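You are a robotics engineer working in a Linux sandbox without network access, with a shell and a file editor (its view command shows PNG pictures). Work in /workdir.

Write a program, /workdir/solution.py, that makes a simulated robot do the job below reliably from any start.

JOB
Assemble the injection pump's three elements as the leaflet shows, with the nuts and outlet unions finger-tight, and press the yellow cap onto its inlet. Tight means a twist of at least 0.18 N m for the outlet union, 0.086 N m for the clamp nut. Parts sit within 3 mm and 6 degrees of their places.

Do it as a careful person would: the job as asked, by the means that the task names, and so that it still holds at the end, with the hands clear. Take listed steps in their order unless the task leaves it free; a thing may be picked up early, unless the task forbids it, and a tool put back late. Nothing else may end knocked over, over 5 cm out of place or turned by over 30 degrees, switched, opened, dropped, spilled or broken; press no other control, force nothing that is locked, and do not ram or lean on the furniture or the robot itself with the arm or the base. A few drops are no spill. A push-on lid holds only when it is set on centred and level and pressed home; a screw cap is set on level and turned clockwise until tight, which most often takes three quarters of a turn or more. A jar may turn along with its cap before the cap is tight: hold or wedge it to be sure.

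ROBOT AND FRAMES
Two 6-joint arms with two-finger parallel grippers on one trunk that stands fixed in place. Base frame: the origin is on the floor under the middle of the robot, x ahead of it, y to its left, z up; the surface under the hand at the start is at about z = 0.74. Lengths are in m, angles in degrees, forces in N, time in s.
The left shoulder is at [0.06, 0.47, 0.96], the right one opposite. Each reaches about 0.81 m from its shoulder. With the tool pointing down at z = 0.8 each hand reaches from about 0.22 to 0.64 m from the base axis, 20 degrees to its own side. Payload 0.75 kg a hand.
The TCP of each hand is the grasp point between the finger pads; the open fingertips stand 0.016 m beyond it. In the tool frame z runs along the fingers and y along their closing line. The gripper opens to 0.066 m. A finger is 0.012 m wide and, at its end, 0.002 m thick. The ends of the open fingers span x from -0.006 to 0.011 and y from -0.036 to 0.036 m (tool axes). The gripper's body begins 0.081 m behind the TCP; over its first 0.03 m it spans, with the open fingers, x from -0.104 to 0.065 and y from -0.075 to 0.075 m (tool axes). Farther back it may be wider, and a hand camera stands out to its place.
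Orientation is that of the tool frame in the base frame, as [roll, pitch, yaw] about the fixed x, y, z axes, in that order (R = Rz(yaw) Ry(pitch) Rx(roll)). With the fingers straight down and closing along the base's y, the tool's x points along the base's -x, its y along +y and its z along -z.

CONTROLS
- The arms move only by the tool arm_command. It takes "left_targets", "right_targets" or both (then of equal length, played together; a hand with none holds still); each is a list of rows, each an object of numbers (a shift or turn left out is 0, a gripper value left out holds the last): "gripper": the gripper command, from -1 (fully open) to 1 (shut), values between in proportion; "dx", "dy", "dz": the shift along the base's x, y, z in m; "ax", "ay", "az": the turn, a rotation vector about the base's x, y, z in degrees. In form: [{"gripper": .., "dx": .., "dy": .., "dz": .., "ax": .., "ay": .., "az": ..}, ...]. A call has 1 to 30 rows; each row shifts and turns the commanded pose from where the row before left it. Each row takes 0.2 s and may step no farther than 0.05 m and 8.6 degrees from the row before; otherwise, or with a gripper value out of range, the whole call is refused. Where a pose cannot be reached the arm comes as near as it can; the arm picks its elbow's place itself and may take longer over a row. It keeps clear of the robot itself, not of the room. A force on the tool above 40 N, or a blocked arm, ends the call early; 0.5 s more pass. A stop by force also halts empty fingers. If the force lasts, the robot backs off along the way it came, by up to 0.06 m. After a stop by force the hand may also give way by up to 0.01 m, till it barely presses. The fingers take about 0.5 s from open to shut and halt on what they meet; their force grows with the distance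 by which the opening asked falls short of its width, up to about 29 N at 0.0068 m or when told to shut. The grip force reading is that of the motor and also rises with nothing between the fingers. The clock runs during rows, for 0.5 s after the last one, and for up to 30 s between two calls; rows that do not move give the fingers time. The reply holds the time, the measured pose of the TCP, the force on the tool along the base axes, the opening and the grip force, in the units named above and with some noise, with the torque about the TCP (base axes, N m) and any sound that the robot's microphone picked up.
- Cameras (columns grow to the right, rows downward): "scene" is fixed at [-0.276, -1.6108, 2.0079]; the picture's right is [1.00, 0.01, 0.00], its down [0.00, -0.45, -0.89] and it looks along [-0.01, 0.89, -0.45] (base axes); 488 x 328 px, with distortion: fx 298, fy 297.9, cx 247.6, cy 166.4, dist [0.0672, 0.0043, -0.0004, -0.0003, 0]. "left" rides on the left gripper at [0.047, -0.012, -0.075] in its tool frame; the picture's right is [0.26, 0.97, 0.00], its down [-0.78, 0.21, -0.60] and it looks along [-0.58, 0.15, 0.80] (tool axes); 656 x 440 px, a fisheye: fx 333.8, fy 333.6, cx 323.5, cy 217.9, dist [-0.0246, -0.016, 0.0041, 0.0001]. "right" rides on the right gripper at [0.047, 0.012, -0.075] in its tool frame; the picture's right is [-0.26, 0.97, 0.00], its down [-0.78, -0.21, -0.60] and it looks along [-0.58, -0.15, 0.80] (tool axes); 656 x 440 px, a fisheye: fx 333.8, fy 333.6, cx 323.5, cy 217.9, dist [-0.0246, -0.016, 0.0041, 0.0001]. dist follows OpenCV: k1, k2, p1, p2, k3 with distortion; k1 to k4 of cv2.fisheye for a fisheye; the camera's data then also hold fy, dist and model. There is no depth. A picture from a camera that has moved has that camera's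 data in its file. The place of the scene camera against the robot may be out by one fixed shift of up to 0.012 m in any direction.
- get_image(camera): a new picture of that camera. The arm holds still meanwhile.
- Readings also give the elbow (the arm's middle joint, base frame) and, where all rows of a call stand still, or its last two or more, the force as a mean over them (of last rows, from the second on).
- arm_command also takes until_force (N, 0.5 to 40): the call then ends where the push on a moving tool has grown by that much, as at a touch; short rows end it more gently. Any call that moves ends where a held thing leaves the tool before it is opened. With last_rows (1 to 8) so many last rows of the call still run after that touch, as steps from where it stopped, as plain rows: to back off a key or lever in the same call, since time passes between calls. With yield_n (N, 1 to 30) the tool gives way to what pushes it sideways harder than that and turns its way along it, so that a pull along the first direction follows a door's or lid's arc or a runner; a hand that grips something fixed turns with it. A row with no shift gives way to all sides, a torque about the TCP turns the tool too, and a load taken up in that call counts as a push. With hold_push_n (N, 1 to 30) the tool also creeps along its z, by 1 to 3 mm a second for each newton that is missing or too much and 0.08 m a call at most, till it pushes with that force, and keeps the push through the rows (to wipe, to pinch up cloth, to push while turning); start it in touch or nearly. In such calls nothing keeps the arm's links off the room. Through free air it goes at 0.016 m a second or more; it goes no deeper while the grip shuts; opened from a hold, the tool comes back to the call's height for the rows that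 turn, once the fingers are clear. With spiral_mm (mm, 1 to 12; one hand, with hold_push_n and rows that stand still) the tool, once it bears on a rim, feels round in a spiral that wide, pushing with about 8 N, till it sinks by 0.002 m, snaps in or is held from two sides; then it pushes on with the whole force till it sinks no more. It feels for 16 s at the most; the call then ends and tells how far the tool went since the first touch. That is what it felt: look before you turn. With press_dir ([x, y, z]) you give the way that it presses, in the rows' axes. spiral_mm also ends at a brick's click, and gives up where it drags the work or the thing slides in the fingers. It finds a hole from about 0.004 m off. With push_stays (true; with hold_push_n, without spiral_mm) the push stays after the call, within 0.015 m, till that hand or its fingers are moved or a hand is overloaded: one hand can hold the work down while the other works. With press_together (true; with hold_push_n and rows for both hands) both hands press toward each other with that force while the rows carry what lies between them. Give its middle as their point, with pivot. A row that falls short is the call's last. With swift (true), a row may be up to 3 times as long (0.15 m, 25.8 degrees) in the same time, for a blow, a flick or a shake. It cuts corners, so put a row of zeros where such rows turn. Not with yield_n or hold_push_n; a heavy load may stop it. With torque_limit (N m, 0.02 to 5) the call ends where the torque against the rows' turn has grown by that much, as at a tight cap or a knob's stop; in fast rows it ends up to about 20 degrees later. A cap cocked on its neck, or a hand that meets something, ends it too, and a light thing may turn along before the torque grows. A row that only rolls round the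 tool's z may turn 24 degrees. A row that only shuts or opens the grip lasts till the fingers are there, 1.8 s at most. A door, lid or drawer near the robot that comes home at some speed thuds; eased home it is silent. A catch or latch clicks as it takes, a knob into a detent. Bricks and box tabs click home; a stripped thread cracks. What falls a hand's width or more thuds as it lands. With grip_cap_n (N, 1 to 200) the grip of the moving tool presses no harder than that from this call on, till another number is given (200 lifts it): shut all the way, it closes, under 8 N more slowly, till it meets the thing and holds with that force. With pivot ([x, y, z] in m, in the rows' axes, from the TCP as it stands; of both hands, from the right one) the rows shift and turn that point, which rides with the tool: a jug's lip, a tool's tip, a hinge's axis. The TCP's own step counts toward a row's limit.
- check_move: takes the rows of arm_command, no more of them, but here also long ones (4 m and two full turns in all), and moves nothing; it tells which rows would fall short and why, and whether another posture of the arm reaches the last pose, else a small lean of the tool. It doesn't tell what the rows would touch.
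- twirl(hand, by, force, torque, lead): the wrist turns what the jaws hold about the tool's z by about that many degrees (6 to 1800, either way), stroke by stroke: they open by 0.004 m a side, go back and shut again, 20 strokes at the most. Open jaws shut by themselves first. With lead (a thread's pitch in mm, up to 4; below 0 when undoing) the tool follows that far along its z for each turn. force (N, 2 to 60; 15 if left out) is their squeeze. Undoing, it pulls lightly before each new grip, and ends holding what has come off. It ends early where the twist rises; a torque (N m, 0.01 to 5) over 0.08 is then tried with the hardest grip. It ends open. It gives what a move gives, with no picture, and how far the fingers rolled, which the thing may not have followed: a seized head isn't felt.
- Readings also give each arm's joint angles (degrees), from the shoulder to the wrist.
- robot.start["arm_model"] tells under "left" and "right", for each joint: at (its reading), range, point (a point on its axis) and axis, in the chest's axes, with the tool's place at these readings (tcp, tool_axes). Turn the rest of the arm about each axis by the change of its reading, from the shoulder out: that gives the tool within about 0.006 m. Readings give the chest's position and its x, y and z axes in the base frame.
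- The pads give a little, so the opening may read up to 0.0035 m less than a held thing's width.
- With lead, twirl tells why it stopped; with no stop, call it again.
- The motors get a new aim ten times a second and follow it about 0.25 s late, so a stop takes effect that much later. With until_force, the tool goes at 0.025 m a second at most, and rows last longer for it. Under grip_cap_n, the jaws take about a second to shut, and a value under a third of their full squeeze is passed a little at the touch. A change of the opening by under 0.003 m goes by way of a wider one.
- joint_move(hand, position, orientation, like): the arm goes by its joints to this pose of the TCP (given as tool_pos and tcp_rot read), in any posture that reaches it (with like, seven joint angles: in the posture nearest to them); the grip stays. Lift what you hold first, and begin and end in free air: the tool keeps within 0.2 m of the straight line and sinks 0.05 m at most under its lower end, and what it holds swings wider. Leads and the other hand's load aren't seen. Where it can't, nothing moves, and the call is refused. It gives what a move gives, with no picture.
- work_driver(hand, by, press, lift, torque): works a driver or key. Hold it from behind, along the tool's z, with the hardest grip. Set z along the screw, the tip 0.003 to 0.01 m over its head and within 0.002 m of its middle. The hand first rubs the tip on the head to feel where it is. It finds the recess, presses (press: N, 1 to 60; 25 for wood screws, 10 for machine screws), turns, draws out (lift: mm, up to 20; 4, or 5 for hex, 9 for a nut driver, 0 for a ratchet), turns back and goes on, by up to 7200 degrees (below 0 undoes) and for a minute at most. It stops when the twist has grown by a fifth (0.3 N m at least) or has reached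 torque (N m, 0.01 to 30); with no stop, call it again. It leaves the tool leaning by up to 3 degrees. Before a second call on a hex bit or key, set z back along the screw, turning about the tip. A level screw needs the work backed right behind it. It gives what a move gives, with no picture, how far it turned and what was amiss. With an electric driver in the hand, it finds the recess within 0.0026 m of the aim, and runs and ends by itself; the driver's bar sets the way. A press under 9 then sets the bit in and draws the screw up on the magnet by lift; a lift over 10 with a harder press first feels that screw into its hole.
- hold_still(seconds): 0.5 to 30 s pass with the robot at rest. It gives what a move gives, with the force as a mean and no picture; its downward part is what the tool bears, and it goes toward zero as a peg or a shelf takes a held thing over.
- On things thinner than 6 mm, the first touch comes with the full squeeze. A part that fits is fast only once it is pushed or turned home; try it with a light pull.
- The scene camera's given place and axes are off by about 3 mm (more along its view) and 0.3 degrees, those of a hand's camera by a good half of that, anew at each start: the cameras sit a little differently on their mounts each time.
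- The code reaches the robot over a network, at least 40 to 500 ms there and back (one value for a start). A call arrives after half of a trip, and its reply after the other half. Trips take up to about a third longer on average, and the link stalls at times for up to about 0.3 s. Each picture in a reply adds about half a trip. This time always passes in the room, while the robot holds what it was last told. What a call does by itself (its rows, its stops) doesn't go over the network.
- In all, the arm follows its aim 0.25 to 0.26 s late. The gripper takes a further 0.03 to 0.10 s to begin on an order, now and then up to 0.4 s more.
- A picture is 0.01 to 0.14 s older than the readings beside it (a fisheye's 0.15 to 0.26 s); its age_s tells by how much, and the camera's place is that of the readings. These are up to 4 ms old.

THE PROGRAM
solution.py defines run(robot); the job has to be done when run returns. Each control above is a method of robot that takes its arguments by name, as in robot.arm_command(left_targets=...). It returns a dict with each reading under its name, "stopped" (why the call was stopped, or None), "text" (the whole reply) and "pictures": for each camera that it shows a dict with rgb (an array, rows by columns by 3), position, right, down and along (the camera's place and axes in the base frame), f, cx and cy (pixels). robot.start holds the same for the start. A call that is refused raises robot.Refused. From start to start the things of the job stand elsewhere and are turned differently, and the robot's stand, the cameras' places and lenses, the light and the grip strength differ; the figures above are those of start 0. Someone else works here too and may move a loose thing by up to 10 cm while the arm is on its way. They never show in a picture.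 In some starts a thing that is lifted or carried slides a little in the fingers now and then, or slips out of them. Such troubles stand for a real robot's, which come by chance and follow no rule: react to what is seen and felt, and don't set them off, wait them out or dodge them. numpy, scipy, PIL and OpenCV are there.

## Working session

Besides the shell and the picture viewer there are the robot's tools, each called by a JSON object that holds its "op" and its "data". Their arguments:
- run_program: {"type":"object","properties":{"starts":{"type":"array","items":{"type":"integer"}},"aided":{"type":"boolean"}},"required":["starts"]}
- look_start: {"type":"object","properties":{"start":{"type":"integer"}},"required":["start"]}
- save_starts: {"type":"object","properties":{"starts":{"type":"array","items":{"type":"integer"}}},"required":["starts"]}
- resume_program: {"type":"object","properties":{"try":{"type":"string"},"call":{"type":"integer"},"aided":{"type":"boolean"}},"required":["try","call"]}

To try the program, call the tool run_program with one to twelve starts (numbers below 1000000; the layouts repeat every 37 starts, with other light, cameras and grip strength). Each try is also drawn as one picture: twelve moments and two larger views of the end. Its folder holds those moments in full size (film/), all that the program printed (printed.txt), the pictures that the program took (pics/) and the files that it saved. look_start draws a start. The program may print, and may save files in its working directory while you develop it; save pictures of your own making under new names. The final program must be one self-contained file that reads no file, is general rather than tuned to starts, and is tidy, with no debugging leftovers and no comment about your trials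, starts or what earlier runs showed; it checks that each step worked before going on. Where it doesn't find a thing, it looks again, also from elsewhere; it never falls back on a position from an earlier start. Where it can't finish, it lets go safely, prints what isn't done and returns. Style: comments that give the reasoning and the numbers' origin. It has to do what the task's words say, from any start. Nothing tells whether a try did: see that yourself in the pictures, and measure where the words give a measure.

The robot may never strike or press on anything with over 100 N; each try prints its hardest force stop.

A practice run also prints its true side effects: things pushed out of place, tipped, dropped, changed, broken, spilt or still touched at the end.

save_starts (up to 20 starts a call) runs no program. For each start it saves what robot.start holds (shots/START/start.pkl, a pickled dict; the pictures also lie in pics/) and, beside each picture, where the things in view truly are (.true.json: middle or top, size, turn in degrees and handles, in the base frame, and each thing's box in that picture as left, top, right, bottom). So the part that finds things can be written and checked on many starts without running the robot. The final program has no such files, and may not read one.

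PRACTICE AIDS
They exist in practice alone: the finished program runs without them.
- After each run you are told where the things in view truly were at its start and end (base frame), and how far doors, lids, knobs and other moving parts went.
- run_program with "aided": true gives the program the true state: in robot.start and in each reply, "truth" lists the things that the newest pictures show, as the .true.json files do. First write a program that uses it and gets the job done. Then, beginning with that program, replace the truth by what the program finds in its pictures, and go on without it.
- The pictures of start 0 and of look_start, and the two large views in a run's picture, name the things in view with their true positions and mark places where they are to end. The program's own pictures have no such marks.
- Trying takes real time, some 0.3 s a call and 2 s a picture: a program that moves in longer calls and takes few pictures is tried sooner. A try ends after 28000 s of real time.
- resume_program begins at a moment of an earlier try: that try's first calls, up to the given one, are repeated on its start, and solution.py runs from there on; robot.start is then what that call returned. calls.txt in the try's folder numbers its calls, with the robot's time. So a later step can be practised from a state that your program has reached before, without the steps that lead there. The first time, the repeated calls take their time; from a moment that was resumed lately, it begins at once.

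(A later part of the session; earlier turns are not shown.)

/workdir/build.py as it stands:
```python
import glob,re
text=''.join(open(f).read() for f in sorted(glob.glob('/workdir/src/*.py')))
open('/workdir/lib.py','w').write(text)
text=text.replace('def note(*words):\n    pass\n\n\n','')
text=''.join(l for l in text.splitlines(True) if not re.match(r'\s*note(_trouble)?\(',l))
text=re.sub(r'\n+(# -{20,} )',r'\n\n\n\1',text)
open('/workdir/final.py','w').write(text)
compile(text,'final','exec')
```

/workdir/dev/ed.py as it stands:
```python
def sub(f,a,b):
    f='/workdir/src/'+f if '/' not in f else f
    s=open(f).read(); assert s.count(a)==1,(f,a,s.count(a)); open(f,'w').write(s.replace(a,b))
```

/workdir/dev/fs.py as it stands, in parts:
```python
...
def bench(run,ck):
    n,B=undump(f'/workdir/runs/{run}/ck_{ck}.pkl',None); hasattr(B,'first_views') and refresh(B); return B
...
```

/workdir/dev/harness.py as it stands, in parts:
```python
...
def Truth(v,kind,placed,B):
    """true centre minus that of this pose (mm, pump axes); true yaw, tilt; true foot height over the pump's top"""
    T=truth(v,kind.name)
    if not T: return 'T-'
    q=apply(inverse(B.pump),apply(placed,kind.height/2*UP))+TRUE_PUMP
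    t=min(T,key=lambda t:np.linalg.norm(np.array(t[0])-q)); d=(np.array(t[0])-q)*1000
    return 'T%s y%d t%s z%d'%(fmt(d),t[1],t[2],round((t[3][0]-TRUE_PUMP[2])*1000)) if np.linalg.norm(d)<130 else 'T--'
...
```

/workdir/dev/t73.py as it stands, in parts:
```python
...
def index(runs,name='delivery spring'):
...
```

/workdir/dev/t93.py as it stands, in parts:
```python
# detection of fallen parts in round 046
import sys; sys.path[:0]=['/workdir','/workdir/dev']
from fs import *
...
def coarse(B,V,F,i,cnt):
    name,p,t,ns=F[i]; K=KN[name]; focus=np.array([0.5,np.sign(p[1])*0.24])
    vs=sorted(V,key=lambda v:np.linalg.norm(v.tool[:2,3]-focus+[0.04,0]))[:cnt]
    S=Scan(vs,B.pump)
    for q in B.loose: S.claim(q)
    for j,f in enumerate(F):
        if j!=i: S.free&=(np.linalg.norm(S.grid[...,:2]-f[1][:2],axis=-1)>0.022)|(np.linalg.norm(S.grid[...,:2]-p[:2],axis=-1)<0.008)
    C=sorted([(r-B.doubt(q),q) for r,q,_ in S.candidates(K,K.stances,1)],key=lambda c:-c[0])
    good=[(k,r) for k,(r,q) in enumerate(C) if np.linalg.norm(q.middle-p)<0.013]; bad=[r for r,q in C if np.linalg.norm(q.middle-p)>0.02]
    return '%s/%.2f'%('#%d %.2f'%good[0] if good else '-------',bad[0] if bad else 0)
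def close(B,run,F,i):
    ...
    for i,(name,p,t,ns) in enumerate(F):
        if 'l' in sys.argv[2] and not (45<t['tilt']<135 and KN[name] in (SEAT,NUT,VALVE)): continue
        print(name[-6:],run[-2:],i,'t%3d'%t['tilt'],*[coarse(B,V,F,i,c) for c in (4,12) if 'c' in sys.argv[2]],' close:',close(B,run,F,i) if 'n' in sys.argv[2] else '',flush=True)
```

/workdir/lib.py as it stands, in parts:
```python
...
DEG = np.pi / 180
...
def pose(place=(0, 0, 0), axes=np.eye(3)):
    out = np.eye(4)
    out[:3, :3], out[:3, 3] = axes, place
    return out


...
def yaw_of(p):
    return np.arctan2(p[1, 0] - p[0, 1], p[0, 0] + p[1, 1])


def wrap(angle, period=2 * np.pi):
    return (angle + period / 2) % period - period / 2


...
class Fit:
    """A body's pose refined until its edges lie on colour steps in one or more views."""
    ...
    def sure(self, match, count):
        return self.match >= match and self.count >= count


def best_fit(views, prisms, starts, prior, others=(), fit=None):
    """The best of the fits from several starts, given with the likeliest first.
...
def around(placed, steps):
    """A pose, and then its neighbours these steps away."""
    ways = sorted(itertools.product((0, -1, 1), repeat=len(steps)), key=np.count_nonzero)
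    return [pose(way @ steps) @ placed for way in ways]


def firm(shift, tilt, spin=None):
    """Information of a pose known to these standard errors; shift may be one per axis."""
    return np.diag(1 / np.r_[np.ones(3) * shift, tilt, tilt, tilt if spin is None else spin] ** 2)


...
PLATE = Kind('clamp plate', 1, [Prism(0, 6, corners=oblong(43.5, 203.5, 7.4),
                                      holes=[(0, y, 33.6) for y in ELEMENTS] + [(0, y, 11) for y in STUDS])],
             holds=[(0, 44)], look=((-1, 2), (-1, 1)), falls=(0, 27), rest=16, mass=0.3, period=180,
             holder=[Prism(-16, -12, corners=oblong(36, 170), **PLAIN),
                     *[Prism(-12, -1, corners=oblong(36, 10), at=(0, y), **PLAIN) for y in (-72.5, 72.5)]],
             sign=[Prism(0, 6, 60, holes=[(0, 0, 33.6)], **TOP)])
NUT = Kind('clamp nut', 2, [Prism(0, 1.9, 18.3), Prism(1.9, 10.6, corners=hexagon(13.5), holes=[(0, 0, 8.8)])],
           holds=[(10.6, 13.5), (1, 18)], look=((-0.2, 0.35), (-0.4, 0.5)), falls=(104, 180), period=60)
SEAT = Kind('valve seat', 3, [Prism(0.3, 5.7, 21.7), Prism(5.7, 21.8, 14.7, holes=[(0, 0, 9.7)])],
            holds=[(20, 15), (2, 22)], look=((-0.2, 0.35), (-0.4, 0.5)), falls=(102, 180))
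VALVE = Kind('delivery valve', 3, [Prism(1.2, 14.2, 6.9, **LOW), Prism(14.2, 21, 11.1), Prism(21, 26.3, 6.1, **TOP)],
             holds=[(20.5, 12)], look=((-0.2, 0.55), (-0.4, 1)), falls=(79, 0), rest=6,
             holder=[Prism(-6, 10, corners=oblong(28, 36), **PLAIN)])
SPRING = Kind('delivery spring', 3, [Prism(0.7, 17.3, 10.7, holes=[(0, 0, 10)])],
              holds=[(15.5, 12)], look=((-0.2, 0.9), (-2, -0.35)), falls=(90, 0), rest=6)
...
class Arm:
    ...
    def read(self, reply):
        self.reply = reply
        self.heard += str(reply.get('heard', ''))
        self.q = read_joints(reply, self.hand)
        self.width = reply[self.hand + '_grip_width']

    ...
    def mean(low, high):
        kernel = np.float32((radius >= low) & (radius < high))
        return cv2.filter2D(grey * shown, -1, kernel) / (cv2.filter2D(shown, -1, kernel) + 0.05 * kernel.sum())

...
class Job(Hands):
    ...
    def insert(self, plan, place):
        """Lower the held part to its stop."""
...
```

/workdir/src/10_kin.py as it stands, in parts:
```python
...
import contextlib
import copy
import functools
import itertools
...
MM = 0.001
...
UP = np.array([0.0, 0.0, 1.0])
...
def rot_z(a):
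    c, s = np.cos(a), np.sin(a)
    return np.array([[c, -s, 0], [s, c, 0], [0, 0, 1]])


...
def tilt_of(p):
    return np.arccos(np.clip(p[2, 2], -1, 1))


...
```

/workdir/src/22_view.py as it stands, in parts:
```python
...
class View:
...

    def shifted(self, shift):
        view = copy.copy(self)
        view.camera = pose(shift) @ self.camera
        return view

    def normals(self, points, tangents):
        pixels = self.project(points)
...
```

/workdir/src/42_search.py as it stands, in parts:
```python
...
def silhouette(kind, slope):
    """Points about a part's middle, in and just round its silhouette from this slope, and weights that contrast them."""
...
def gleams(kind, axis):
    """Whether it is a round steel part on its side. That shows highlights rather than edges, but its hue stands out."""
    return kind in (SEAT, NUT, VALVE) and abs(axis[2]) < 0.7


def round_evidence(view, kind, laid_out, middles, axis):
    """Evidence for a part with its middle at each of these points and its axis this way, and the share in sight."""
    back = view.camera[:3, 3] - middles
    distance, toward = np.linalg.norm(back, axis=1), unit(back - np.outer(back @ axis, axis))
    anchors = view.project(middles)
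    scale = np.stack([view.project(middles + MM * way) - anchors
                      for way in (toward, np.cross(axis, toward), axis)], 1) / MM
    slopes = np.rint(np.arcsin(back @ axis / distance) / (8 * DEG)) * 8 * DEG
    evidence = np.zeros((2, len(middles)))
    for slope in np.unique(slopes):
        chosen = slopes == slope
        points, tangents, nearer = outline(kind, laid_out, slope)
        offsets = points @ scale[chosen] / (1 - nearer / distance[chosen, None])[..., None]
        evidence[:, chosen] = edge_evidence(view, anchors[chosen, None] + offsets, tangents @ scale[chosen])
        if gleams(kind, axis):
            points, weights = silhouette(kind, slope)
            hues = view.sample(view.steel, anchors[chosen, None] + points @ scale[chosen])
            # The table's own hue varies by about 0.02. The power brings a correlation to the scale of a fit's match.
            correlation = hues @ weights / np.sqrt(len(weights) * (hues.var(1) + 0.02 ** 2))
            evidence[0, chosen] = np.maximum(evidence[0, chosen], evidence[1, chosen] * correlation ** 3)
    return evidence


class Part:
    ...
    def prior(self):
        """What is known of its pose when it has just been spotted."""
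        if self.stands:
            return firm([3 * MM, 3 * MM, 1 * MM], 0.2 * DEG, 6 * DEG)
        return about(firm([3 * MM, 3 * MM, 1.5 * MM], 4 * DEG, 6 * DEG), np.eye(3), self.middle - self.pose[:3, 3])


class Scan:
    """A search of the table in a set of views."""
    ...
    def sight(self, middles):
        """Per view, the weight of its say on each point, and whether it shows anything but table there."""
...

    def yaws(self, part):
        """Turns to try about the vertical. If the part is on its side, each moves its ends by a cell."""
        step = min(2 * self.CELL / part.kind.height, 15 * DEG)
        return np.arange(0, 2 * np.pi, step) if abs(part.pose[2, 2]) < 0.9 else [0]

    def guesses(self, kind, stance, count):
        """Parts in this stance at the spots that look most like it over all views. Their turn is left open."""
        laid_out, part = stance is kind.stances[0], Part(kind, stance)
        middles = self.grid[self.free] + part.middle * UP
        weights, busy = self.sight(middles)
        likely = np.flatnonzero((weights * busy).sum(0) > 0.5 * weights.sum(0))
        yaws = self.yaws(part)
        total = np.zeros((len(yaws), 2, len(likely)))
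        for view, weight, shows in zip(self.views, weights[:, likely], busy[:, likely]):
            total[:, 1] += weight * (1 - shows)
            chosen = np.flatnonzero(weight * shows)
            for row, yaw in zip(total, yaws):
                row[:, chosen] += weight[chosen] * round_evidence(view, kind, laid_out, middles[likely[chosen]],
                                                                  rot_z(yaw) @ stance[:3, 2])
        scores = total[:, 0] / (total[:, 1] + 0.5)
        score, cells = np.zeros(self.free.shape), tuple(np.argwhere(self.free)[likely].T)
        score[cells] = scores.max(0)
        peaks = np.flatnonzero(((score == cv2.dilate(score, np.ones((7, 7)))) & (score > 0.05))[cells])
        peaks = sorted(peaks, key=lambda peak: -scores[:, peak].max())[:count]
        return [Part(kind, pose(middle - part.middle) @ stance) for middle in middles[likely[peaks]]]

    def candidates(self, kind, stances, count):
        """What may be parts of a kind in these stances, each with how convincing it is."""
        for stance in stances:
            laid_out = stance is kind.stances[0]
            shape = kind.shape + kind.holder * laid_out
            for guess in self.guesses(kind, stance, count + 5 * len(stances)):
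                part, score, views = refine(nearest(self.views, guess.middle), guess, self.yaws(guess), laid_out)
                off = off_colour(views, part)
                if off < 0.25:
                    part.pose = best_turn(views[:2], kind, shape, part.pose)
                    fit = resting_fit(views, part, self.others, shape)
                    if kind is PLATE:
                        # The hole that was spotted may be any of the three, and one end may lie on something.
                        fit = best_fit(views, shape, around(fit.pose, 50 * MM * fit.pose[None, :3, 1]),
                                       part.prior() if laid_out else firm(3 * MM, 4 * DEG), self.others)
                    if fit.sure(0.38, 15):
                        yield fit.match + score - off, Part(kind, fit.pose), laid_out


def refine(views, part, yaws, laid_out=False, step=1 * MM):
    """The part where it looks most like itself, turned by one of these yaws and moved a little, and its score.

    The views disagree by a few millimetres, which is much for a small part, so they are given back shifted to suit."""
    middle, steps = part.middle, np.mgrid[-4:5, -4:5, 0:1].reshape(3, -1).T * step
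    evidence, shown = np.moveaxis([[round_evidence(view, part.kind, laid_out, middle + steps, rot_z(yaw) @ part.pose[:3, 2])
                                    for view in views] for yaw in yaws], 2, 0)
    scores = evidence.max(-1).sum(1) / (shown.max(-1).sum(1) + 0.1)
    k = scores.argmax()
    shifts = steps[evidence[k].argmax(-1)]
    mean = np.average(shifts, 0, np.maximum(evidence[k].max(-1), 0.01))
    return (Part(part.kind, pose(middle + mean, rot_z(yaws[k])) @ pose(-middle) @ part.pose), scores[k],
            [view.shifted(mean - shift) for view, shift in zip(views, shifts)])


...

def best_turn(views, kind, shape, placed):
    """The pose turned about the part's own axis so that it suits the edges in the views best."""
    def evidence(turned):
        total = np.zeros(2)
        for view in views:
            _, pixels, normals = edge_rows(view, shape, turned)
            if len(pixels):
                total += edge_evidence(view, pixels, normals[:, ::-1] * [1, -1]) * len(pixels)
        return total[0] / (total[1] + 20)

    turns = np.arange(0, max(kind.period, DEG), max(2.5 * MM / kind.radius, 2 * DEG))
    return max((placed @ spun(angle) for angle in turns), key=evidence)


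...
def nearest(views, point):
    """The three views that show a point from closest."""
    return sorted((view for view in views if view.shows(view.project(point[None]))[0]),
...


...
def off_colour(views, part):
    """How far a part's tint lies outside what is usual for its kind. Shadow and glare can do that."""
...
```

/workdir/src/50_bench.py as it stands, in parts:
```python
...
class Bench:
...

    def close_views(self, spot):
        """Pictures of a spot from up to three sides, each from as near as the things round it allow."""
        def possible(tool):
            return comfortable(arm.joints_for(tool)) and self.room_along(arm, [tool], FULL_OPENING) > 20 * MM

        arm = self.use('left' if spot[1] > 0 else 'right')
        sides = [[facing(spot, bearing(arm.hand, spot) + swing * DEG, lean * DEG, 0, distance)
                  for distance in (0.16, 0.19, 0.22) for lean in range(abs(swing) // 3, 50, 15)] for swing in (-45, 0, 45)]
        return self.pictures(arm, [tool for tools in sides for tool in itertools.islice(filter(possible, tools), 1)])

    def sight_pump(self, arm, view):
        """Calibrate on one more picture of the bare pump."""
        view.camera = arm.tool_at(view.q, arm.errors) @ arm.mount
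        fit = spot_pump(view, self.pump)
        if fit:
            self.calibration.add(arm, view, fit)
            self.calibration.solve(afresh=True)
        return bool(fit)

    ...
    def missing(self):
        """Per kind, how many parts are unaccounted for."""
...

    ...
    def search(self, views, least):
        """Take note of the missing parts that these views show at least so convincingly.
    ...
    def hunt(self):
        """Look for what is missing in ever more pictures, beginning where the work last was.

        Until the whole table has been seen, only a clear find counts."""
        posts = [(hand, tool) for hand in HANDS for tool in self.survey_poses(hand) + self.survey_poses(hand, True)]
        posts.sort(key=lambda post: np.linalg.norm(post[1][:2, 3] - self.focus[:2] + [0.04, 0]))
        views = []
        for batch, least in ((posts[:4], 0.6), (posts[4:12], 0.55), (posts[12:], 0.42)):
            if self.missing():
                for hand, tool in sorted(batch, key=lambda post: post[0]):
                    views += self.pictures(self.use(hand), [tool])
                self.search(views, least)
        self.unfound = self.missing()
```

View /workdir/pics/m1.png

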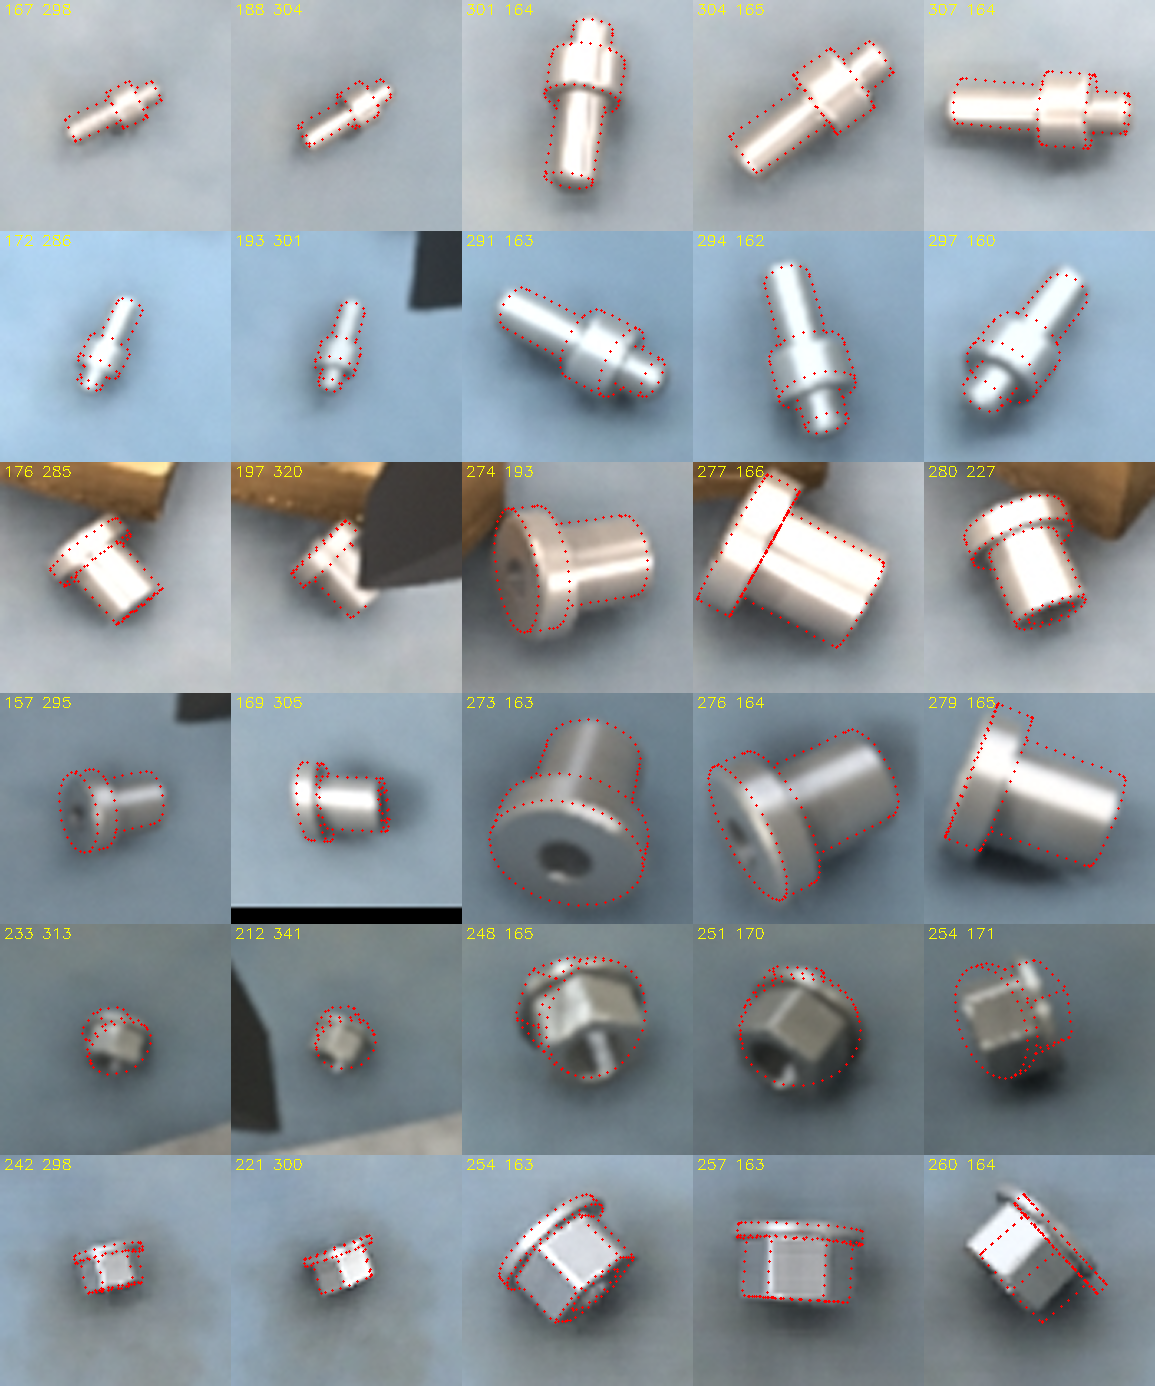

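```bash
cd /workdir && cat > /tmp/e5.py <<'EOF'
import sys; sys.path.insert(0,'/workdir/dev')
from ed import sub
sub('42_search.py',"evidence[1, chosen] * correlation ** 3)","evidence[1, chosen] * correlation.clip(0) ** 2.6)")
s=open('/workdir/src/50_bench.py').read()
a=s.index("    def close_views("); b=s.index("    def sight_pump(")
open('/workdir/src/50_bench.py','w').write(s[:a]+s[b:])
sub('50_bench.py',"(posts[:4], 0.6), (posts[4:12], 0.55), (posts[12:], 0.42)","(posts[:4], 0.75), (posts[4:12], 0.68), (posts[12:], 0.45)")
EOF
python3 /tmp/e5.py; python3 build.py; cat > dev/t96.py <<'EOF'
# survey regression
import sys; sys.path[:0]=['/workdir','/workdir/dev']
from fs import *
import glob,lib
log=[]
_c=Scan.candidates
def cand(self,kind,*a):
    out=list(_c(self,kind,*a)); log.append((kind,out)); return out
Scan.candidates=cand
for d in sorted(glob.glob('/workdir/runs/04[356]_*'))[int(sys.argv[1])::2]:
    run=os.path.basename(d); B=bench(run,'survey'); old=B.loose; V=B.first_views; B.loose=[];B.layout=[];B.first_views=[]; log.clear(); t0=time.time()
    B.search(V,0); msg=[]
    for p in B.loose:
        q=min((q for q in old if q.kind is p.kind),key=lambda q:np.linalg.norm(q.middle-p.middle)); dd=np.linalg.norm(q.middle-p.middle)*1000
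        a=abs(wrap(yaw_of(p.pose)-yaw_of(q.pose),p.kind.period or 1e-6))/DEG
        if dd>3 or a>(14 if p.kind.period<2 else 4): msg.append('%s d%.1f a%.0f %s'%(p.kind.name[-6:],dd,a,Truth(V,p.kind,p.pose,B)+' new y%.0f old y%.0f'%(yaw_of(p.pose)/DEG,yaw_of(q.pose)/DEG)))
    m=[]
    for kind,out in log:
        good=[max([r for r,c,_ in out if np.linalg.norm(c.middle-p.middle)<0.004]) for p in B.loose if p.kind is kind]
        bad=[r for r,c,_ in out if min(np.linalg.norm(c.middle-p.middle) for p in B.loose if p.kind is kind)>kind.radius] if good else []
        m.append('%.2f/%.2f'%(min(good,default=0),max(bad,default=0)))
    print(run,'%.0fs'%(time.time()-t0),*m,[k.name for k in B.missing()],*msg,flush=True)
EOF
cd dev && (time OMP_NUM_THREADS=1 python3 t96.py 0 > /tmp/o0 2>&1 & OMP_NUM_THREADS=1 python3 t96.py 1 > /tmp/o1 2>&1; wait; sort /tmp/o0 /tmp/o1 | cut -c1-330)
```

```text
043_start43 9s 1.02/0.00 0.76/0.00 0.92/0.00 1.36/0.81 0.99/0.55 0.75/0.00 0.94/0.00 0.94/0.64 []
043_start44 9s 0.93/0.00 0.73/0.00 0.97/0.00 1.12/0.65 1.02/0.64 0.79/0.00 1.02/0.00 0.83/0.00 []
043_start45 9s 1.01/0.00 0.88/0.00 0.98/0.00 1.26/0.76 1.03/0.65 0.99/0.00 1.11/0.00 0.90/0.60 []
043_start46 9s 1.07/0.00 0.81/0.00 0.85/0.00 1.31/0.74 0.97/0.64 0.88/0.00 1.00/0.00 0.79/0.55 [] barrel d3.6 a0 T[3.3 -0.5 -1.5] y-90 t0 z-117 new y-1 old y-1  union d3.2 a1 T[0.7 0.6 -0.8] y-86 t0 z-123 new y32 old y34  plate d3.1 a0 T[1.6 1.1 0.4] y-90 t0 z-107 new y-0 old y-1
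043_start47 9s 0.94/0.00 0.82/0.00 0.91/0.00 1.04/0.75 0.97/0.00 0.87/0.00 1.03/0.00 0.68/0.61 []  valve d3.0 a0 T[3.4 1.2 0.1] y-90 t0 z-117 new y-0 old y-0
043_start48 9s 1.09/0.00 0.86/0.00 1.04/0.00 1.27/0.62 0.97/0.64 0.85/0.40 1.04/0.00 0.83/0.42 []
043_start49 9s 1.02/0.00 0.80/0.00 0.86/0.00 1.26/0.68 0.98/0.66 0.96/0.00 1.10/0.00 0.82/0.49 []
043_start50 9s 1.02/0.00 0.74/0.00 0.85/0.00 1.24/0.67 0.90/0.62 0.89/0.00 1.00/0.00 0.85/0.69 [] barrel d4.7 a1 T[-3.5 0.2 2.2] y-90 t0 z-117 new y1 old y0 e seat d3.9 a0 T[-3.2 0.3 2.0] y-113 t0 z-123 new y-0 old y0
043_start51 9s 0.89/0.00 0.79/0.00 0.83/0.00 1.28/0.72 0.82/0.00 0.76/0.00 1.16/0.00 0.78/0.60 [] barrel d3.7 a1 T[4.1 -1.2 -1.4] y-90 t0 z-117 new y0 old y-0
043_start52 8s 1.03/0.00 0.74/0.00 0.88/0.00 1.21/0.60 0.77/0.66 0.83/0.00 1.01/0.00 0.79/0.52 [] barrel d3.3 a0 T[2.7 0.5 -1.2] y-90 t0 z-117 new y-1 old y-0
043_start53 9s 1.02/0.00 0.76/0.00 0.87/0.00 1.32/0.69 1.04/0.63 0.78/0.00 1.06/0.00 0.86/0.58 [] mp nut d1.2 a25 T[0.3 -0.2 0.3] y-102 t0 z-123 new y50 old y14 mp nut d0.7 a17 T[0.5 -0.3 1.0] y-81 t0 z-123 new y49 old y31
043_start54 9s 1.03/0.00 0.74/0.00 0.91/0.00 1.20/0.65 1.00/0.65 0.81/0.00 1.12/0.00 0.83/0.69 []
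045_start20 9s 1.06/0.00 0.85/0.00 0.96/0.00 1.21/0.75 0.96/0.62 0.91/0.37 1.14/0.00 0.68/0.00 []
045_start21 9s 1.04/0.00 0.83/0.00 0.94/0.00 1.22/0.76 1.07/0.59 0.89/0.39 1.06/0.00 0.91/0.00 []
045_start22 9s 1.06/0.00 0.73/0.00 0.85/0.00 1.20/0.77 1.00/0.00 0.84/0.00 1.12/0.00 0.87/0.69 [] barrel d3.6 a0 T[2.6 0.2 -2.2] y-90 t0 z-117 new y0 old y0
045_start23 9s 1.04/0.42 0.84/0.00 0.97/0.00 1.15/0.63 0.99/0.72 1.01/0.00 1.19/0.30 0.66/0.61 []  valve d3.6 a0 T[4.1 0.5 -0.6] y-90 t0 z-117 new y-0 old y-0
045_start24 9s 1.03/0.00 0.89/0.00 0.92/0.00 1.32/0.71 0.89/0.73 0.99/0.00 1.06/0.00 0.78/0.60 [] mp nut d3.3 a9 T[-4.5 -0.3 2.6] y-79 t0 z-123 new y46 old y-4
045_start25 9s 1.02/0.00 0.88/0.00 0.97/0.00 1.21/0.69 1.04/0.65 0.96/0.00 1.13/0.00 0.83/0.39 []
045_start26 9s 1.08/0.00 0.82/0.00 0.87/0.00 1.36/0.79 1.05/0.63 1.00/0.00 1.10/0.00 0.93/0.49 [] barrel d4.2 a1 T[-4.6 0.2 2.6] y-90 t0 z-117 new y0 old y179 barrel d5.0 a0 T[-4.3 -0.5 3.0] y-90 t0 z-117 new y0 old y0 barrel d4.1 a0 T[-4.6 0.6 3.2] y-90 t0 z-117 new y0 old y0  union d5.3 a0 T[-4.3 -1.5 3.8] y-94 t0 z-123 new y2
045_start27 9s 0.96/0.00 0.86/0.00 0.95/0.00 1.21/0.67 0.91/0.65 0.92/0.00 1.12/0.00 0.74/0.42 []  union d4.8 a3 T[-3.9 -3.2 2.2] y-89 t0 z-123 new y29 old y32
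045_start28 9s 1.03/0.00 0.86/0.00 0.91/0.00 1.32/0.64 1.03/0.63 1.01/0.00 0.99/0.00 0.82/0.38 []
045_start29 9s 0.97/0.00 0.72/0.00 1.01/0.00 1.27/0.64 1.03/0.65 0.96/0.00 1.13/0.00 0.81/0.00 []
045_start30 9s 0.98/0.00 0.60/0.00 0.77/0.00 1.22/0.56 0.93/0.60 0.85/0.00 1.00/0.00 0.82/0.35 []  plate d50.4 a0 T[-0.9 0.7 0.7] y-90 t0 z-107 new y180 old y-0
045_start31 8s 1.04/0.00 0.84/0.42 0.92/0.00 1.31/0.67 1.09/0.65 0.99/0.34 1.05/0.00 0.95/0.71 []
046_start57 9s 1.14/0.00 0.76/0.00 0.88/0.00 1.30/0.77 1.03/0.62 0.90/0.00 1.11/0.00 0.83/0.61 []  union d3.1 a3 T[-4.1 0.4 1.7] y-106 t0 z-123 new y13 old y10  plate d3.6 a0 T[-3.3 -0.3 0.2] y-90 t0 z-107 new y-1 old y179
046_start58 9s 1.05/0.00 0.87/0.00 0.95/0.00 1.24/0.74 1.13/0.72 0.95/0.00 1.16/0.00 0.87/0.42 []
046_start59 9s 0.99/0.00 0.84/0.00 1.00/0.00 1.23/0.75 1.03/0.59 1.08/0.00 1.15/0.00 0.87/0.63 []
046_start60 9s 0.95/0.00 0.76/0.00 0.79/0.00 1.27/0.63 1.03/0.00 0.85/0.00 1.07/0.00 0.77/0.53 []  union d3.2 a1 T[-3.2 -0.1 2.6] y-99 t0 z-123 new y20 old y22
046_start61 9s 1.06/0.00 0.75/0.00 0.86/0.00 1.31/0.70 1.02/0.55 0.84/0.00 1.07/0.00 0.86/0.60 [] barrel d3.0 a1 T[-1.2 0.3 1.1] y-90 t0 z-117 new y0 old y1 barrel d3.2 a1 T[-1.9 0.0 1.2] y-90 t0 z-117 new y1 old y0
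046_start62 9s 1.06/0.00 0.84/0.00 0.99/0.00 1.24/0.79 1.11/0.68 0.90/0.35 1.01/0.00 0.89/0.57 []
046_start63 9s 1.01/0.00 0.83/0.00 0.90/0.00 1.25/0.77 0.99/0.63 0.91/0.00 1.11/0.00 0.81/0.56 [] barrel d3.6 a1 T[-3.7 0.9 1.5] y-90 t0 z-117 new y0 old y-1 barrel d4.0 a1 T[-4.5 0.5 2.2] y-90 t0 z-117 new y1 old y-0  union d4.9 a0 T[-3.0 -2.0 3.1] y-94 t0 z-123 new y27 old y27
046_start65 9s 1.04/0.00 0.83/0.00 1.02/0.00 1.24/0.62 0.94/0.66 1.03/0.00 1.04/0.00 0.81/0.59 []
real	2m24.334s
user	2m22.750s
sys	0m0.477s
```

```bash
cd /workdir && cat > /tmp/e6.py <<'EOF'
import sys; sys.path.insert(0,'/workdir/dev')
from ed import sub
sub('42_search.py',"""    scores = evidence.max(-1).sum(1)""","""    if not gleams(part.kind, part.pose[:3, 2]):
        evidence[:] = evidence.mean(1, keepdims=True)
    scores = evidence.max(-1).sum(1)""")
sub('42_search.py',"The views disagree by a few millimetres, which is much for a small part, so they are given back shifted to suit.","The views disagree by a millimetre or two. For a silhouette that matters, so each is given back shifted to suit.")
EOF
python3 /tmp/e6.py; python3 build.py
cd dev && (OMP_NUM_THREADS=1 python3 t96.py 0 > /tmp/o0 2>&1 & OMP_NUM_THREADS=1 python3 t96.py 1 > /tmp/o1 2>&1; wait; sort /tmp/o0 /tmp/o1 | cut -c10-200) && (time OMP_NUM_THREADS=1 python3 t93.py 0 c > /tmp/o0 2>&1 & OMP_NUM_THREADS=1 python3 t93.py 1 c > /tmp/o1 2>&1; wait; sort /tmp/o0 /tmp/o1 | cut -c1-43 | paste - - -)
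```

```text
43 9s 1.01/0.00 0.73/0.00 0.84/0.00 1.33/0.77 0.97/0.55 0.71/0.00 0.90/0.00 0.94/0.64 []
44 9s 0.93/0.00 0.74/0.00 0.97/0.00 1.19/0.69 1.03/0.62 0.81/0.00 1.03/0.00 0.80/0.00 []
45 10s 1.01/0.00 0.83/0.00 0.90/0.00 1.23/0.74 1.02/0.65 0.95/0.00 1.02/0.00 0.95/0.51 []
46 9s 0.87/0.00 0.74/0.00 0.76/0.00 1.15/0.70 0.83/0.61 0.82/0.00 0.86/0.00 0.76/0.52 []
47 9s 0.95/0.00 0.74/0.00 0.85/0.00 1.19/0.79 0.94/0.00 0.81/0.00 1.02/0.00 0.75/0.55 []
48 9s 1.08/0.00 0.88/0.00 1.04/0.00 1.22/0.68 1.03/0.63 0.93/0.41 1.11/0.00 0.89/0.00 []
49 9s 1.02/0.00 0.80/0.00 0.88/0.00 1.25/0.64 1.01/0.61 0.97/0.00 1.03/0.00 0.85/0.53 []
50 9s 0.94/0.00 0.73/0.00 0.85/0.00 1.08/0.62 0.80/0.56 0.91/0.00 0.97/0.00 0.83/0.62 [] e seat d4.0 a0 T[-1.3 -0.2 -1.4] y-93 t0 z-123 new y0 old y-0 e seat d3.8 a0 T[-3.1 -0.6 1.6] y-113 t0
51 9s 0.87/0.00 0.71/0.00 0.70/0.00 1.19/0.44 0.71/0.52 0.65/0.00 1.00/0.50 0.76/0.38 [] mp nut d4.2 a18 T[-7.2 3.9 1.6] y-96 t0 z-123 new y49 old y30
52 8s 0.96/0.00 0.75/0.00 0.87/0.00 1.16/0.58 0.66/0.57 0.77/0.00 0.97/0.00 0.74/0.00 []
53 10s 1.04/0.00 0.73/0.00 0.87/0.00 1.30/0.75 0.89/0.55 0.78/0.00 1.05/0.00 0.90/0.49 [] e seat d4.0 a0 T[-1.3 0.8 -1.5] y-86 t0 z-123 new y0 old y-0
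54 9s 1.05/0.00 0.72/0.00 0.78/0.00 1.16/0.67 0.97/0.63 0.77/0.00 0.93/0.00 0.83/0.67 []
20 9s 1.02/0.00 0.61/0.00 0.75/0.00 1.15/0.75 0.92/0.58 0.70/0.00 0.87/0.00 0.75/0.00 []  union d4.6 a7 T[-8.2 0.3 1.0] y-106 t0 z-123 new y5 old y13
21 9s 1.07/0.00 0.74/0.00 0.79/0.00 1.15/0.73 1.05/0.55 0.82/0.32 1.06/0.00 0.93/0.00 []
22 9s 0.88/0.00 0.67/0.00 0.86/0.00 1.09/0.72 0.84/0.00 0.81/0.00 0.98/0.00 0.78/0.61 []
23 9s 1.02/0.48 0.78/0.00 0.94/0.00 1.18/0.53 0.99/0.66 0.95/0.00 1.11/0.34 0.59/0.54 []  valve d220.1 a0 T-- new y-0 old y-0
24 9s 1.05/0.00 0.74/0.00 0.93/0.00 1.28/0.70 0.91/0.66 0.99/0.00 0.98/0.00 0.79/0.59 []  union d3.1 a2 T[-2.5 0.8 1.0] y-84 t0 z-123 new y37 old y38
25 8s 0.96/0.00 0.85/0.00 0.98/0.00 1.17/0.69 1.04/0.60 0.94/0.00 1.08/0.00 0.89/0.55 []
26 9s 0.87/0.00 0.73/0.00 0.91/0.00 1.01/0.85 0.94/0.59 0.96/0.00 1.01/0.00 0.77/0.00 [] barrel d3.1 a0 T[-2.8 -1.0 1.4] y-90 t0 z-117 new y0 old y0 mp nut d0.1 a15 T[-2.0 0.1 1.6] y-80 t0 z-
27 9s 0.98/0.00 0.87/0.00 0.96/0.00 1.15/0.64 0.93/0.58 0.93/0.00 1.13/0.00 0.84/0.00 []
28 9s 0.98/0.00 0.87/0.00 0.96/0.00 1.21/0.65 1.01/0.62 1.02/0.00 1.01/0.00 0.82/0.00 []
29 9s 0.97/0.00 0.76/0.00 0.97/0.00 1.23/0.62 0.94/0.64 0.95/0.00 1.09/0.00 0.80/0.00 []
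30 9s 0.99/0.00 0.56/0.00 0.81/0.00 1.29/0.53 0.95/0.00 0.83/0.00 0.95/0.00 0.81/0.00 []  plate d50.2 a0 T[-0.9 0.5 0.6] y-90 t0 z-107 new y-0 old y-0
31 8s 0.95/0.00 0.77/0.38 0.82/0.00 1.12/0.65 0.98/0.61 0.89/0.51 0.95/0.00 0.89/0.58 []
57 8s 1.09/0.00 0.66/0.00 0.74/0.00 1.17/0.77 0.94/0.56 0.78/0.00 0.91/0.00 0.84/0.61 []
58 8s 1.05/0.00 0.88/0.00 0.95/0.00 1.26/0.73 1.10/0.66 0.92/0.00 1.09/0.00 0.95/0.60 []
59 9s 0.87/0.00 0.83/0.00 0.89/0.00 1.02/0.67 0.83/0.61 1.03/0.00 1.15/0.00 0.82/0.55 []
60 9s 0.95/0.00 0.68/0.00 0.75/0.00 1.23/0.53 1.00/0.58 0.80/0.00 1.04/0.00 0.85/0.00 []
61 9s 1.02/0.00 0.71/0.00 0.83/0.00 1.18/0.74 0.81/0.51 0.76/0.00 0.98/0.00 0.80/0.53 []
62 9s 1.04/0.00 0.84/0.00 1.00/0.00 1.33/0.81 1.12/0.60 0.88/0.32 0.98/0.00 0.96/0.55 []
63 9s 0.85/0.00 0.76/0.00 0.84/0.00 1.08/0.79 0.89/0.62 0.88/0.00 1.02/0.00 0.73/0.52 []
65 9s 1.03/0.00 0.89/0.00 1.04/0.00 1.24/0.60 0.94/0.64 1.06/0.00 1.02/0.00 0.85/0.42 []
 valve 57 5 t 79 #0 1.18/0.45 #0 1.26/0.41 	 valve 57 7 t 79 #0 1.03/0.45 #0 1.11/0.41 	 valve 58 4 t 79 #0 1.26/0.61 #0 1.08/0.46 
 valve 58 6 t 79 #0 1.02/0.61 #0 1.01/0.46 	 valve 59 4 t 79 #0 1.01/0.61 #0 1.03/0.49 	 valve 59 6 t 89 #0 1.02/0.61 #0 1.02/0.49 
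 valve 60 3 t 79 #0 1.34/0.43 #0 1.36/0.50 	 valve 60 4 t 79 #0 1.33/0.43 #0 1.20/0.50 	 valve 61 4 t 79 #0 1.36/0.47 #0 1.41/0.49 
 valve 61 6 t 79 #0 1.37/0.47 #0 1.46/0.49 	 valve 62 4 t 80 #0 1.08/0.35 #0 1.07/0.39 	 valve 62 5 t 79 #0 1.29/0.35 #0 1.37/0.39 
 valve 63 4 t 79 #0 1.08/0.65 #0 0.99/0.47 	 valve 63 5 t 79 #0 1.40/0.65 #0 1.41/0.47 	 valve 65 4 t 79 #0 1.09/0.51 #0 1.20/0.40 
 valve 65 5 t 89 #0 1.31/0.51 #0 1.39/0.40 	e seat 57 4 t102 #0 0.79/0.54 #0 0.96/0.47 	e seat 58 3 t180 #0 0.97/0.57 #0 0.97/0.46 
e seat 58 5 t  0 #0 1.09/0.57 #0 1.07/0.46 	e seat 59 7 t101 #0 1.05/0.59 #0 1.10/0.50 	e seat 60 5 t102 #0 1.33/0.62 #0 1.27/0.62 
e seat 60 6 t180 #0 0.80/0.62 #0 0.76/0.62 	e seat 61 5 t  0 -------/0.62 #0 1.27/0.51 	e seat 62 3 t  0 #0 1.01/0.61 #0 1.03/0.44 
e seat 62 6 t  0 #0 1.06/0.61 #0 1.11/0.44 	e seat 63 6 t  0 #0 1.15/0.46 #0 0.96/0.14 	e seat 65 6 t102 #0 1.16/0.55 #0 1.32/0.45 
mp nut 57 0 t  0 #0 1.04/0.62 #0 0.82/0.43 	mp nut 57 1 t180 #0 1.01/0.62 #0 0.85/0.43 	mp nut 58 0 t  0 #0 0.98/0.63 #0 0.86/0.52 
mp nut 59 0 t  0 #0 1.00/0.69 #0 1.07/0.50 	mp nut 59 3 t180 #0 1.11/0.69 #0 1.17/0.50 	mp nut 60 1 t  0 #0 1.07/0.67 #0 0.96/0.00 
mp nut 61 0 t  0 #0 1.14/0.64 #0 1.03/0.51 	mp nut 61 1 t 95 #0 1.20/0.64 #0 1.25/0.51 	mp nut 62 0 t180 #0 1.11/0.63 #0 1.15/0.49 
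mp nut 63 0 t  0 #0 1.12/0.68 #0 0.95/0.43 	mp nut 63 1 t  0 #0 1.12/0.68 #0 0.99/0.43 	mp nut 65 0 t  0 #0 1.20/0.64 #0 1.03/0.54 
mp nut 65 1 t106 #0 1.06/0.64 #0 0.98/0.54 	spring 57 2 t  0 #0 1.06/0.28 #0 0.97/0.38 	spring 57 3 t180 #0 1.16/0.28 #0 1.12/0.38 
spring 58 1 t 90 #0 1.13/0.40 #0 1.09/0.17 	spring 58 2 t180 #0 1.25/0.40 #0 1.21/0.17 	spring 59 1 t  0 #0 1.20/0.47 #0 1.13/0.21 
spring 59 2 t 90 #0 1.06/0.62 #0 1.03/0.21 	spring 60 0 t 90 #0 1.06/0.14 #0 0.98/0.65 	spring 60 2 t 90 #0 0.92/0.14 #0 0.92/0.65 
spring 61 2 t  0 #0 0.84/0.65 #0 0.83/0.33 	spring 61 3 t 90 #0 1.04/0.65 #0 0.98/0.33 	spring 62 1 t 90 #0 0.99/0.40 #0 1.09/0.13 
spring 62 2 t180 #0 1.02/0.40 #0 1.11/0.13 	spring 63 2 t  0 #0 1.02/0.42 #0 0.95/0.31 	spring 63 3 t 90 #0 1.10/0.42 #0 1.02/0.31 
spring 65 2 t  0 #0 1.06/0.42 #0 1.07/0.39 	spring 65 3 t  0 #0 1.23/0.40 #0 1.24/0.39 	st cap 57 6 t 90 #0 0.91/0.46 #0 1.03/0.41 
st cap 59 5 t  0 #0 1.23/0.49 #0 1.13/0.42 	st cap 61 7 t  0 #0 1.39/0.50 #0 1.28/0.47 	st cap 63 7 t  0 #0 1.21/0.43 #0 1.19/0.40 
st cap 65 7 t180 #0 1.26/0.45 #0 1.25/0.45 		
real	4m24.256s
user	4m21.877s
sys	0m0.783s
```

```bash
cd /workdir && cat > /tmp/e7.py <<'EOF'
import sys; sys.path.insert(0,'/workdir/dev')
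from ed import sub
f='/workdir/src/42_search.py'
s=open(f).read()
a=s.index("    def yaws(self, part):"); b=s.index("def best_turn(")
s=s[:a]+'''    def guesses(self, kind, stance, count):
        """The poses in this stance that look most like the part, over all views, each with its score."""
        laid_out, part = stance is kind.stances[0], Part(kind, stance)
        middles = self.grid[self.free] + part.middle * UP
        weights, busy = self.sight(middles)
        likely = np.flatnonzero((weights * busy).sum(0) > 0.5 * weights.sum(0))
        # On its side, turns that move its ends by a cell each.
        step = min(2 * self.CELL / kind.height, 15 * DEG)
        yaws = np.arange(0, 2 * np.pi, step) if abs(stance[2, 2]) < 0.9 else [0]
        total = np.zeros((len(yaws), 2, len(likely)))
        for view, weight, shows in zip(self.views, weights[:, likely], busy[:, likely]):
            total[:, 1] += weight * (1 - shows)
            chosen = np.flatnonzero(weight * shows)
            for row, yaw in zip(total, yaws):
                row[:, chosen] += weight[chosen] * round_evidence(view, kind, laid_out, middles[likely[chosen]],
                                                                  rot_z(yaw) @ stance[:3, 2])
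        scores = total[:, 0] / (total[:, 1] + 0.5)
        score, cells = np.zeros(self.free.shape), tuple(np.argwhere(self.free)[likely].T)
        score[cells] = scores.max(0)
        peaks = np.flatnonzero(((score == cv2.dilate(score, np.ones((7, 7)))) & (score > 0.07))[cells])
        peaks = sorted(peaks, key=lambda peak: -scores[:, peak].max())[:count]
        return [(scores[:, peak].max(), pose(middles[likely[peak]], rot_z(yaws[scores[:, peak].argmax()]))
                 @ pose(-part.middle) @ stance) for peak in peaks]

    def candidates(self, kind, stances, count):
        """What may be parts of a kind in these stances, each with how convincing it is."""
        for stance in stances:
            laid_out = stance is kind.stances[0]
            shape = kind.shape + kind.holder * laid_out
            for score, placed in self.guesses(kind, stance, count + 5 * len(stances)):
                part = Part(kind, placed)
                views = nearest(self.views, part.middle)
                off = off_colour(views, part)
                if off < 0.25:
                    part.pose = best_turn(views[:2], kind, shape, placed)
                    fit = resting_fit(views, part, self.others, shape)
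                    if kind is PLATE:
                        # The hole that was spotted may be any of the three, and one end may lie on something.
                        fit = best_fit(views, shape, around(fit.pose, 50 * MM * fit.pose[None, :3, 1]),
                                       part.prior() if laid_out else firm(3 * MM, 4 * DEG), self.others)
                    if fit.sure(0.38, 15):
                        yield fit.match + score - off, Part(kind, fit.pose), laid_out


def resting_fit(views, part, others, shape=None):
    """The fit of a part that rests about there, by its edges or, if that does better, by its silhouette."""
    fit = Fit(views, shape or part.kind.shape, part.pose, part.prior(), others, reaches=(4, 3, 2))
    if views and gleams(part.kind, part.pose[:3, 2]):
        # Coarsely, then finely. The views disagree by a millimetre or two, so each has a spot of its own.
        spots, yaw = np.tile(part.middle, (len(views), 1)), 0
        for angle, step in ((6 * DEG, 1.5 * MM), (1.5 * DEG, 0.4 * MM)):
            yaws, steps = yaw + np.arange(-3, 4) * angle, np.mgrid[-4:5, -4:5, 0:1].reshape(3, -1).T * step
            evidence, shown = np.moveaxis([[round_evidence(view, part.kind, False, spot + steps, axis)
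                                            for view, spot in zip(views, spots)]
                                           for axis in (rot_z(each) @ part.pose[:3, 2] for each in yaws)], 2, 0)
            scores = evidence.max(-1).sum(1) / (shown.max(-1).sum(1) + 0.1)
            spots, yaw = spots + steps[evidence[scores.argmax()].argmax(-1)], yaws[scores.argmax()]
        if scores.max() > fit.match - 0.1:
            fit.pose = pose(spots.mean(0), rot_z(yaw)) @ pose(-part.middle) @ part.pose
            fit.match = max(scores.max(), fit.match)
    return fit


'''+s[b:]
open(f,'w').write(s)
sub('22_view.py','''    def shifted(self, shift):
        view = copy.copy(self)
        view.camera = pose(shift) @ self.camera
        return view

''','')
sub('10_kin.py','import copy\n','')
sub('/workdir/dev/t93.py',"""    good=[(k,r) for k,(r,q) in enumerate(C) if np.linalg.norm(q.middle-p)<0.013]; bad""","""    same=lambda q: abs(tilt_of(q.pose)/DEG-t['tilt'])<35 or K is SPRING and abs(tilt_of(q.pose)/DEG-t['tilt'])>160
    wrong=[(r,tilt_of(q.pose)/DEG) for r,q in C if np.linalg.norm(q.middle-p)<0.02 and not same(q)]
    good=[(k,r) for k,(r,q) in enumerate(C) if np.linalg.norm(q.middle-p)<0.013 and same(q)]; bad""")
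sub('/workdir/dev/t93.py',"bad[0] if bad else 0)","bad[0] if bad else 0)+(' w%.2f@%3d'%wrong[0] if wrong else ' '*10)")
sub('/workdir/dev/t93.py',"        if 'l' in sys","        if 's' in sys.argv[2] and KN[name] not in (SEAT,NUT,VALVE): continue\n        if 'l' in sys")
EOF
python3 /tmp/e7.py && python3 build.py && cd dev && (time OMP_NUM_THREADS=1 python3 t93.py 0 cs > /tmp/o0 2>&1 & OMP_NUM_THREADS=1 python3 t93.py 1 cs > /tmp/o1 2>&1; wait; sort /tmp/o0 /tmp/o1 | cut -c1-63 | paste - -)
```

```text
 valve 57 5 t 79 #0 0.97/0.40           #0 1.01/0.30           	 valve 57 7 t 79 #0 0.87/0.40           #0 0.91/0.30           
 valve 58 4 t 79 #0 0.99/0.41           #0 1.08/0.41           	 valve 58 6 t 79 #0 0.94/0.41           #0 0.88/0.41           
 valve 59 4 t 79 #0 0.78/0.48           #0 0.78/0.41           	 valve 59 6 t 89 #0 0.83/0.48           #0 0.79/0.41           
 valve 60 3 t 79 #0 1.04/0.37           #0 1.16/0.42           	 valve 60 4 t 79 #0 1.17/0.37           #0 1.06/0.42           
 valve 61 4 t 79 #0 1.05/0.43           #0 1.11/0.48           	 valve 61 6 t 79 #0 1.06/0.43           #0 1.23/0.48           
 valve 62 4 t 80 #0 0.76/0.31           #0 0.97/0.36           	 valve 62 5 t 79 #0 1.10/0.31           #0 1.22/0.36           
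 valve 63 4 t 79 #0 1.00/0.53           #0 0.94/0.41           	 valve 63 5 t 79 #0 1.17/0.53           #0 1.13/0.41           
 valve 65 4 t 79 #0 0.96/0.37 w0.62@  0 #0 1.07/0.38           	 valve 65 5 t 89 #0 1.10/0.37           #0 1.20/0.38           
e seat 57 4 t102 #0 0.73/0.49 w0.35@176 #0 0.86/0.32 w0.40@177 	e seat 58 3 t180 #0 0.87/0.27           #0 0.88/0.35           
e seat 58 5 t  0 #1 0.96/0.27 w0.96@177 #0 1.02/0.35 w0.62@102 	e seat 59 7 t101 #0 0.83/0.53           #0 0.92/0.54           
e seat 60 5 t102 #0 1.15/0.51 w0.40@178 #0 1.07/0.00           	e seat 60 6 t180 #0 0.71/0.51           #0 0.71/0.00           
e seat 61 5 t  0 -------/0.55           #1 0.94/0.45 w0.99@102 	e seat 62 3 t  0 #0 0.92/0.53 w0.82@178 #0 0.98/0.37 w0.70@178 
e seat 62 6 t  0 #0 1.00/0.53 w0.84@100 #0 1.05/0.37 w0.68@179 	e seat 63 6 t  0 #0 1.01/0.42 w0.77@102 #0 0.90/0.00 w0.65@174 
e seat 65 6 t102 #0 0.92/0.50 w0.41@179 #0 1.12/-0.06          	mp nut 57 0 t  0 #1 0.72/0.52 w0.90@104 #0 0.72/0.31 w0.71@103 
mp nut 57 1 t180 #0 0.87/0.52 w0.86@104 #0 0.79/0.31           	mp nut 58 0 t  0 #1 0.69/0.54 w0.71@104 #0 0.76/0.49 w0.61@177 
mp nut 59 0 t  0 #0 0.91/0.58 w0.83@104 #0 1.05/0.42 w0.78@176 	mp nut 59 3 t180 #0 1.05/0.58 w0.79@104 #0 1.08/0.42 w0.85@104 
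mp nut 60 1 t  0 #1 0.60/0.59 w0.91@104 #1 0.74/0.00 w0.83@104 	mp nut 61 0 t  0 #1 0.74/0.57 w0.88@104 #1 0.71/0.40 w0.87@104 
mp nut 61 1 t 95 #0 0.98/0.57 w0.49@  0 #0 1.06/0.40           	mp nut 62 0 t180 #1 0.72/0.55 w0.92@104 #0 1.07/0.40 w0.80@103 
mp nut 63 0 t  0 #1 0.74/0.54 w0.98@104 #0 0.89/0.37 w0.85@104 	mp nut 63 1 t  0 #1 0.63/0.54 w0.91@104 #1 0.77/0.37 w0.86@104 
mp nut 65 0 t  0 #1 0.89/0.53 w0.99@105 #0 0.98/0.43 w0.78@177 	mp nut 65 1 t106 #0 0.92/0.53 w0.53@  0 #0 0.94/0.43 w0.52@  0 
real	3m11.590s
user	3m8.980s
sys	0m0.605s
```

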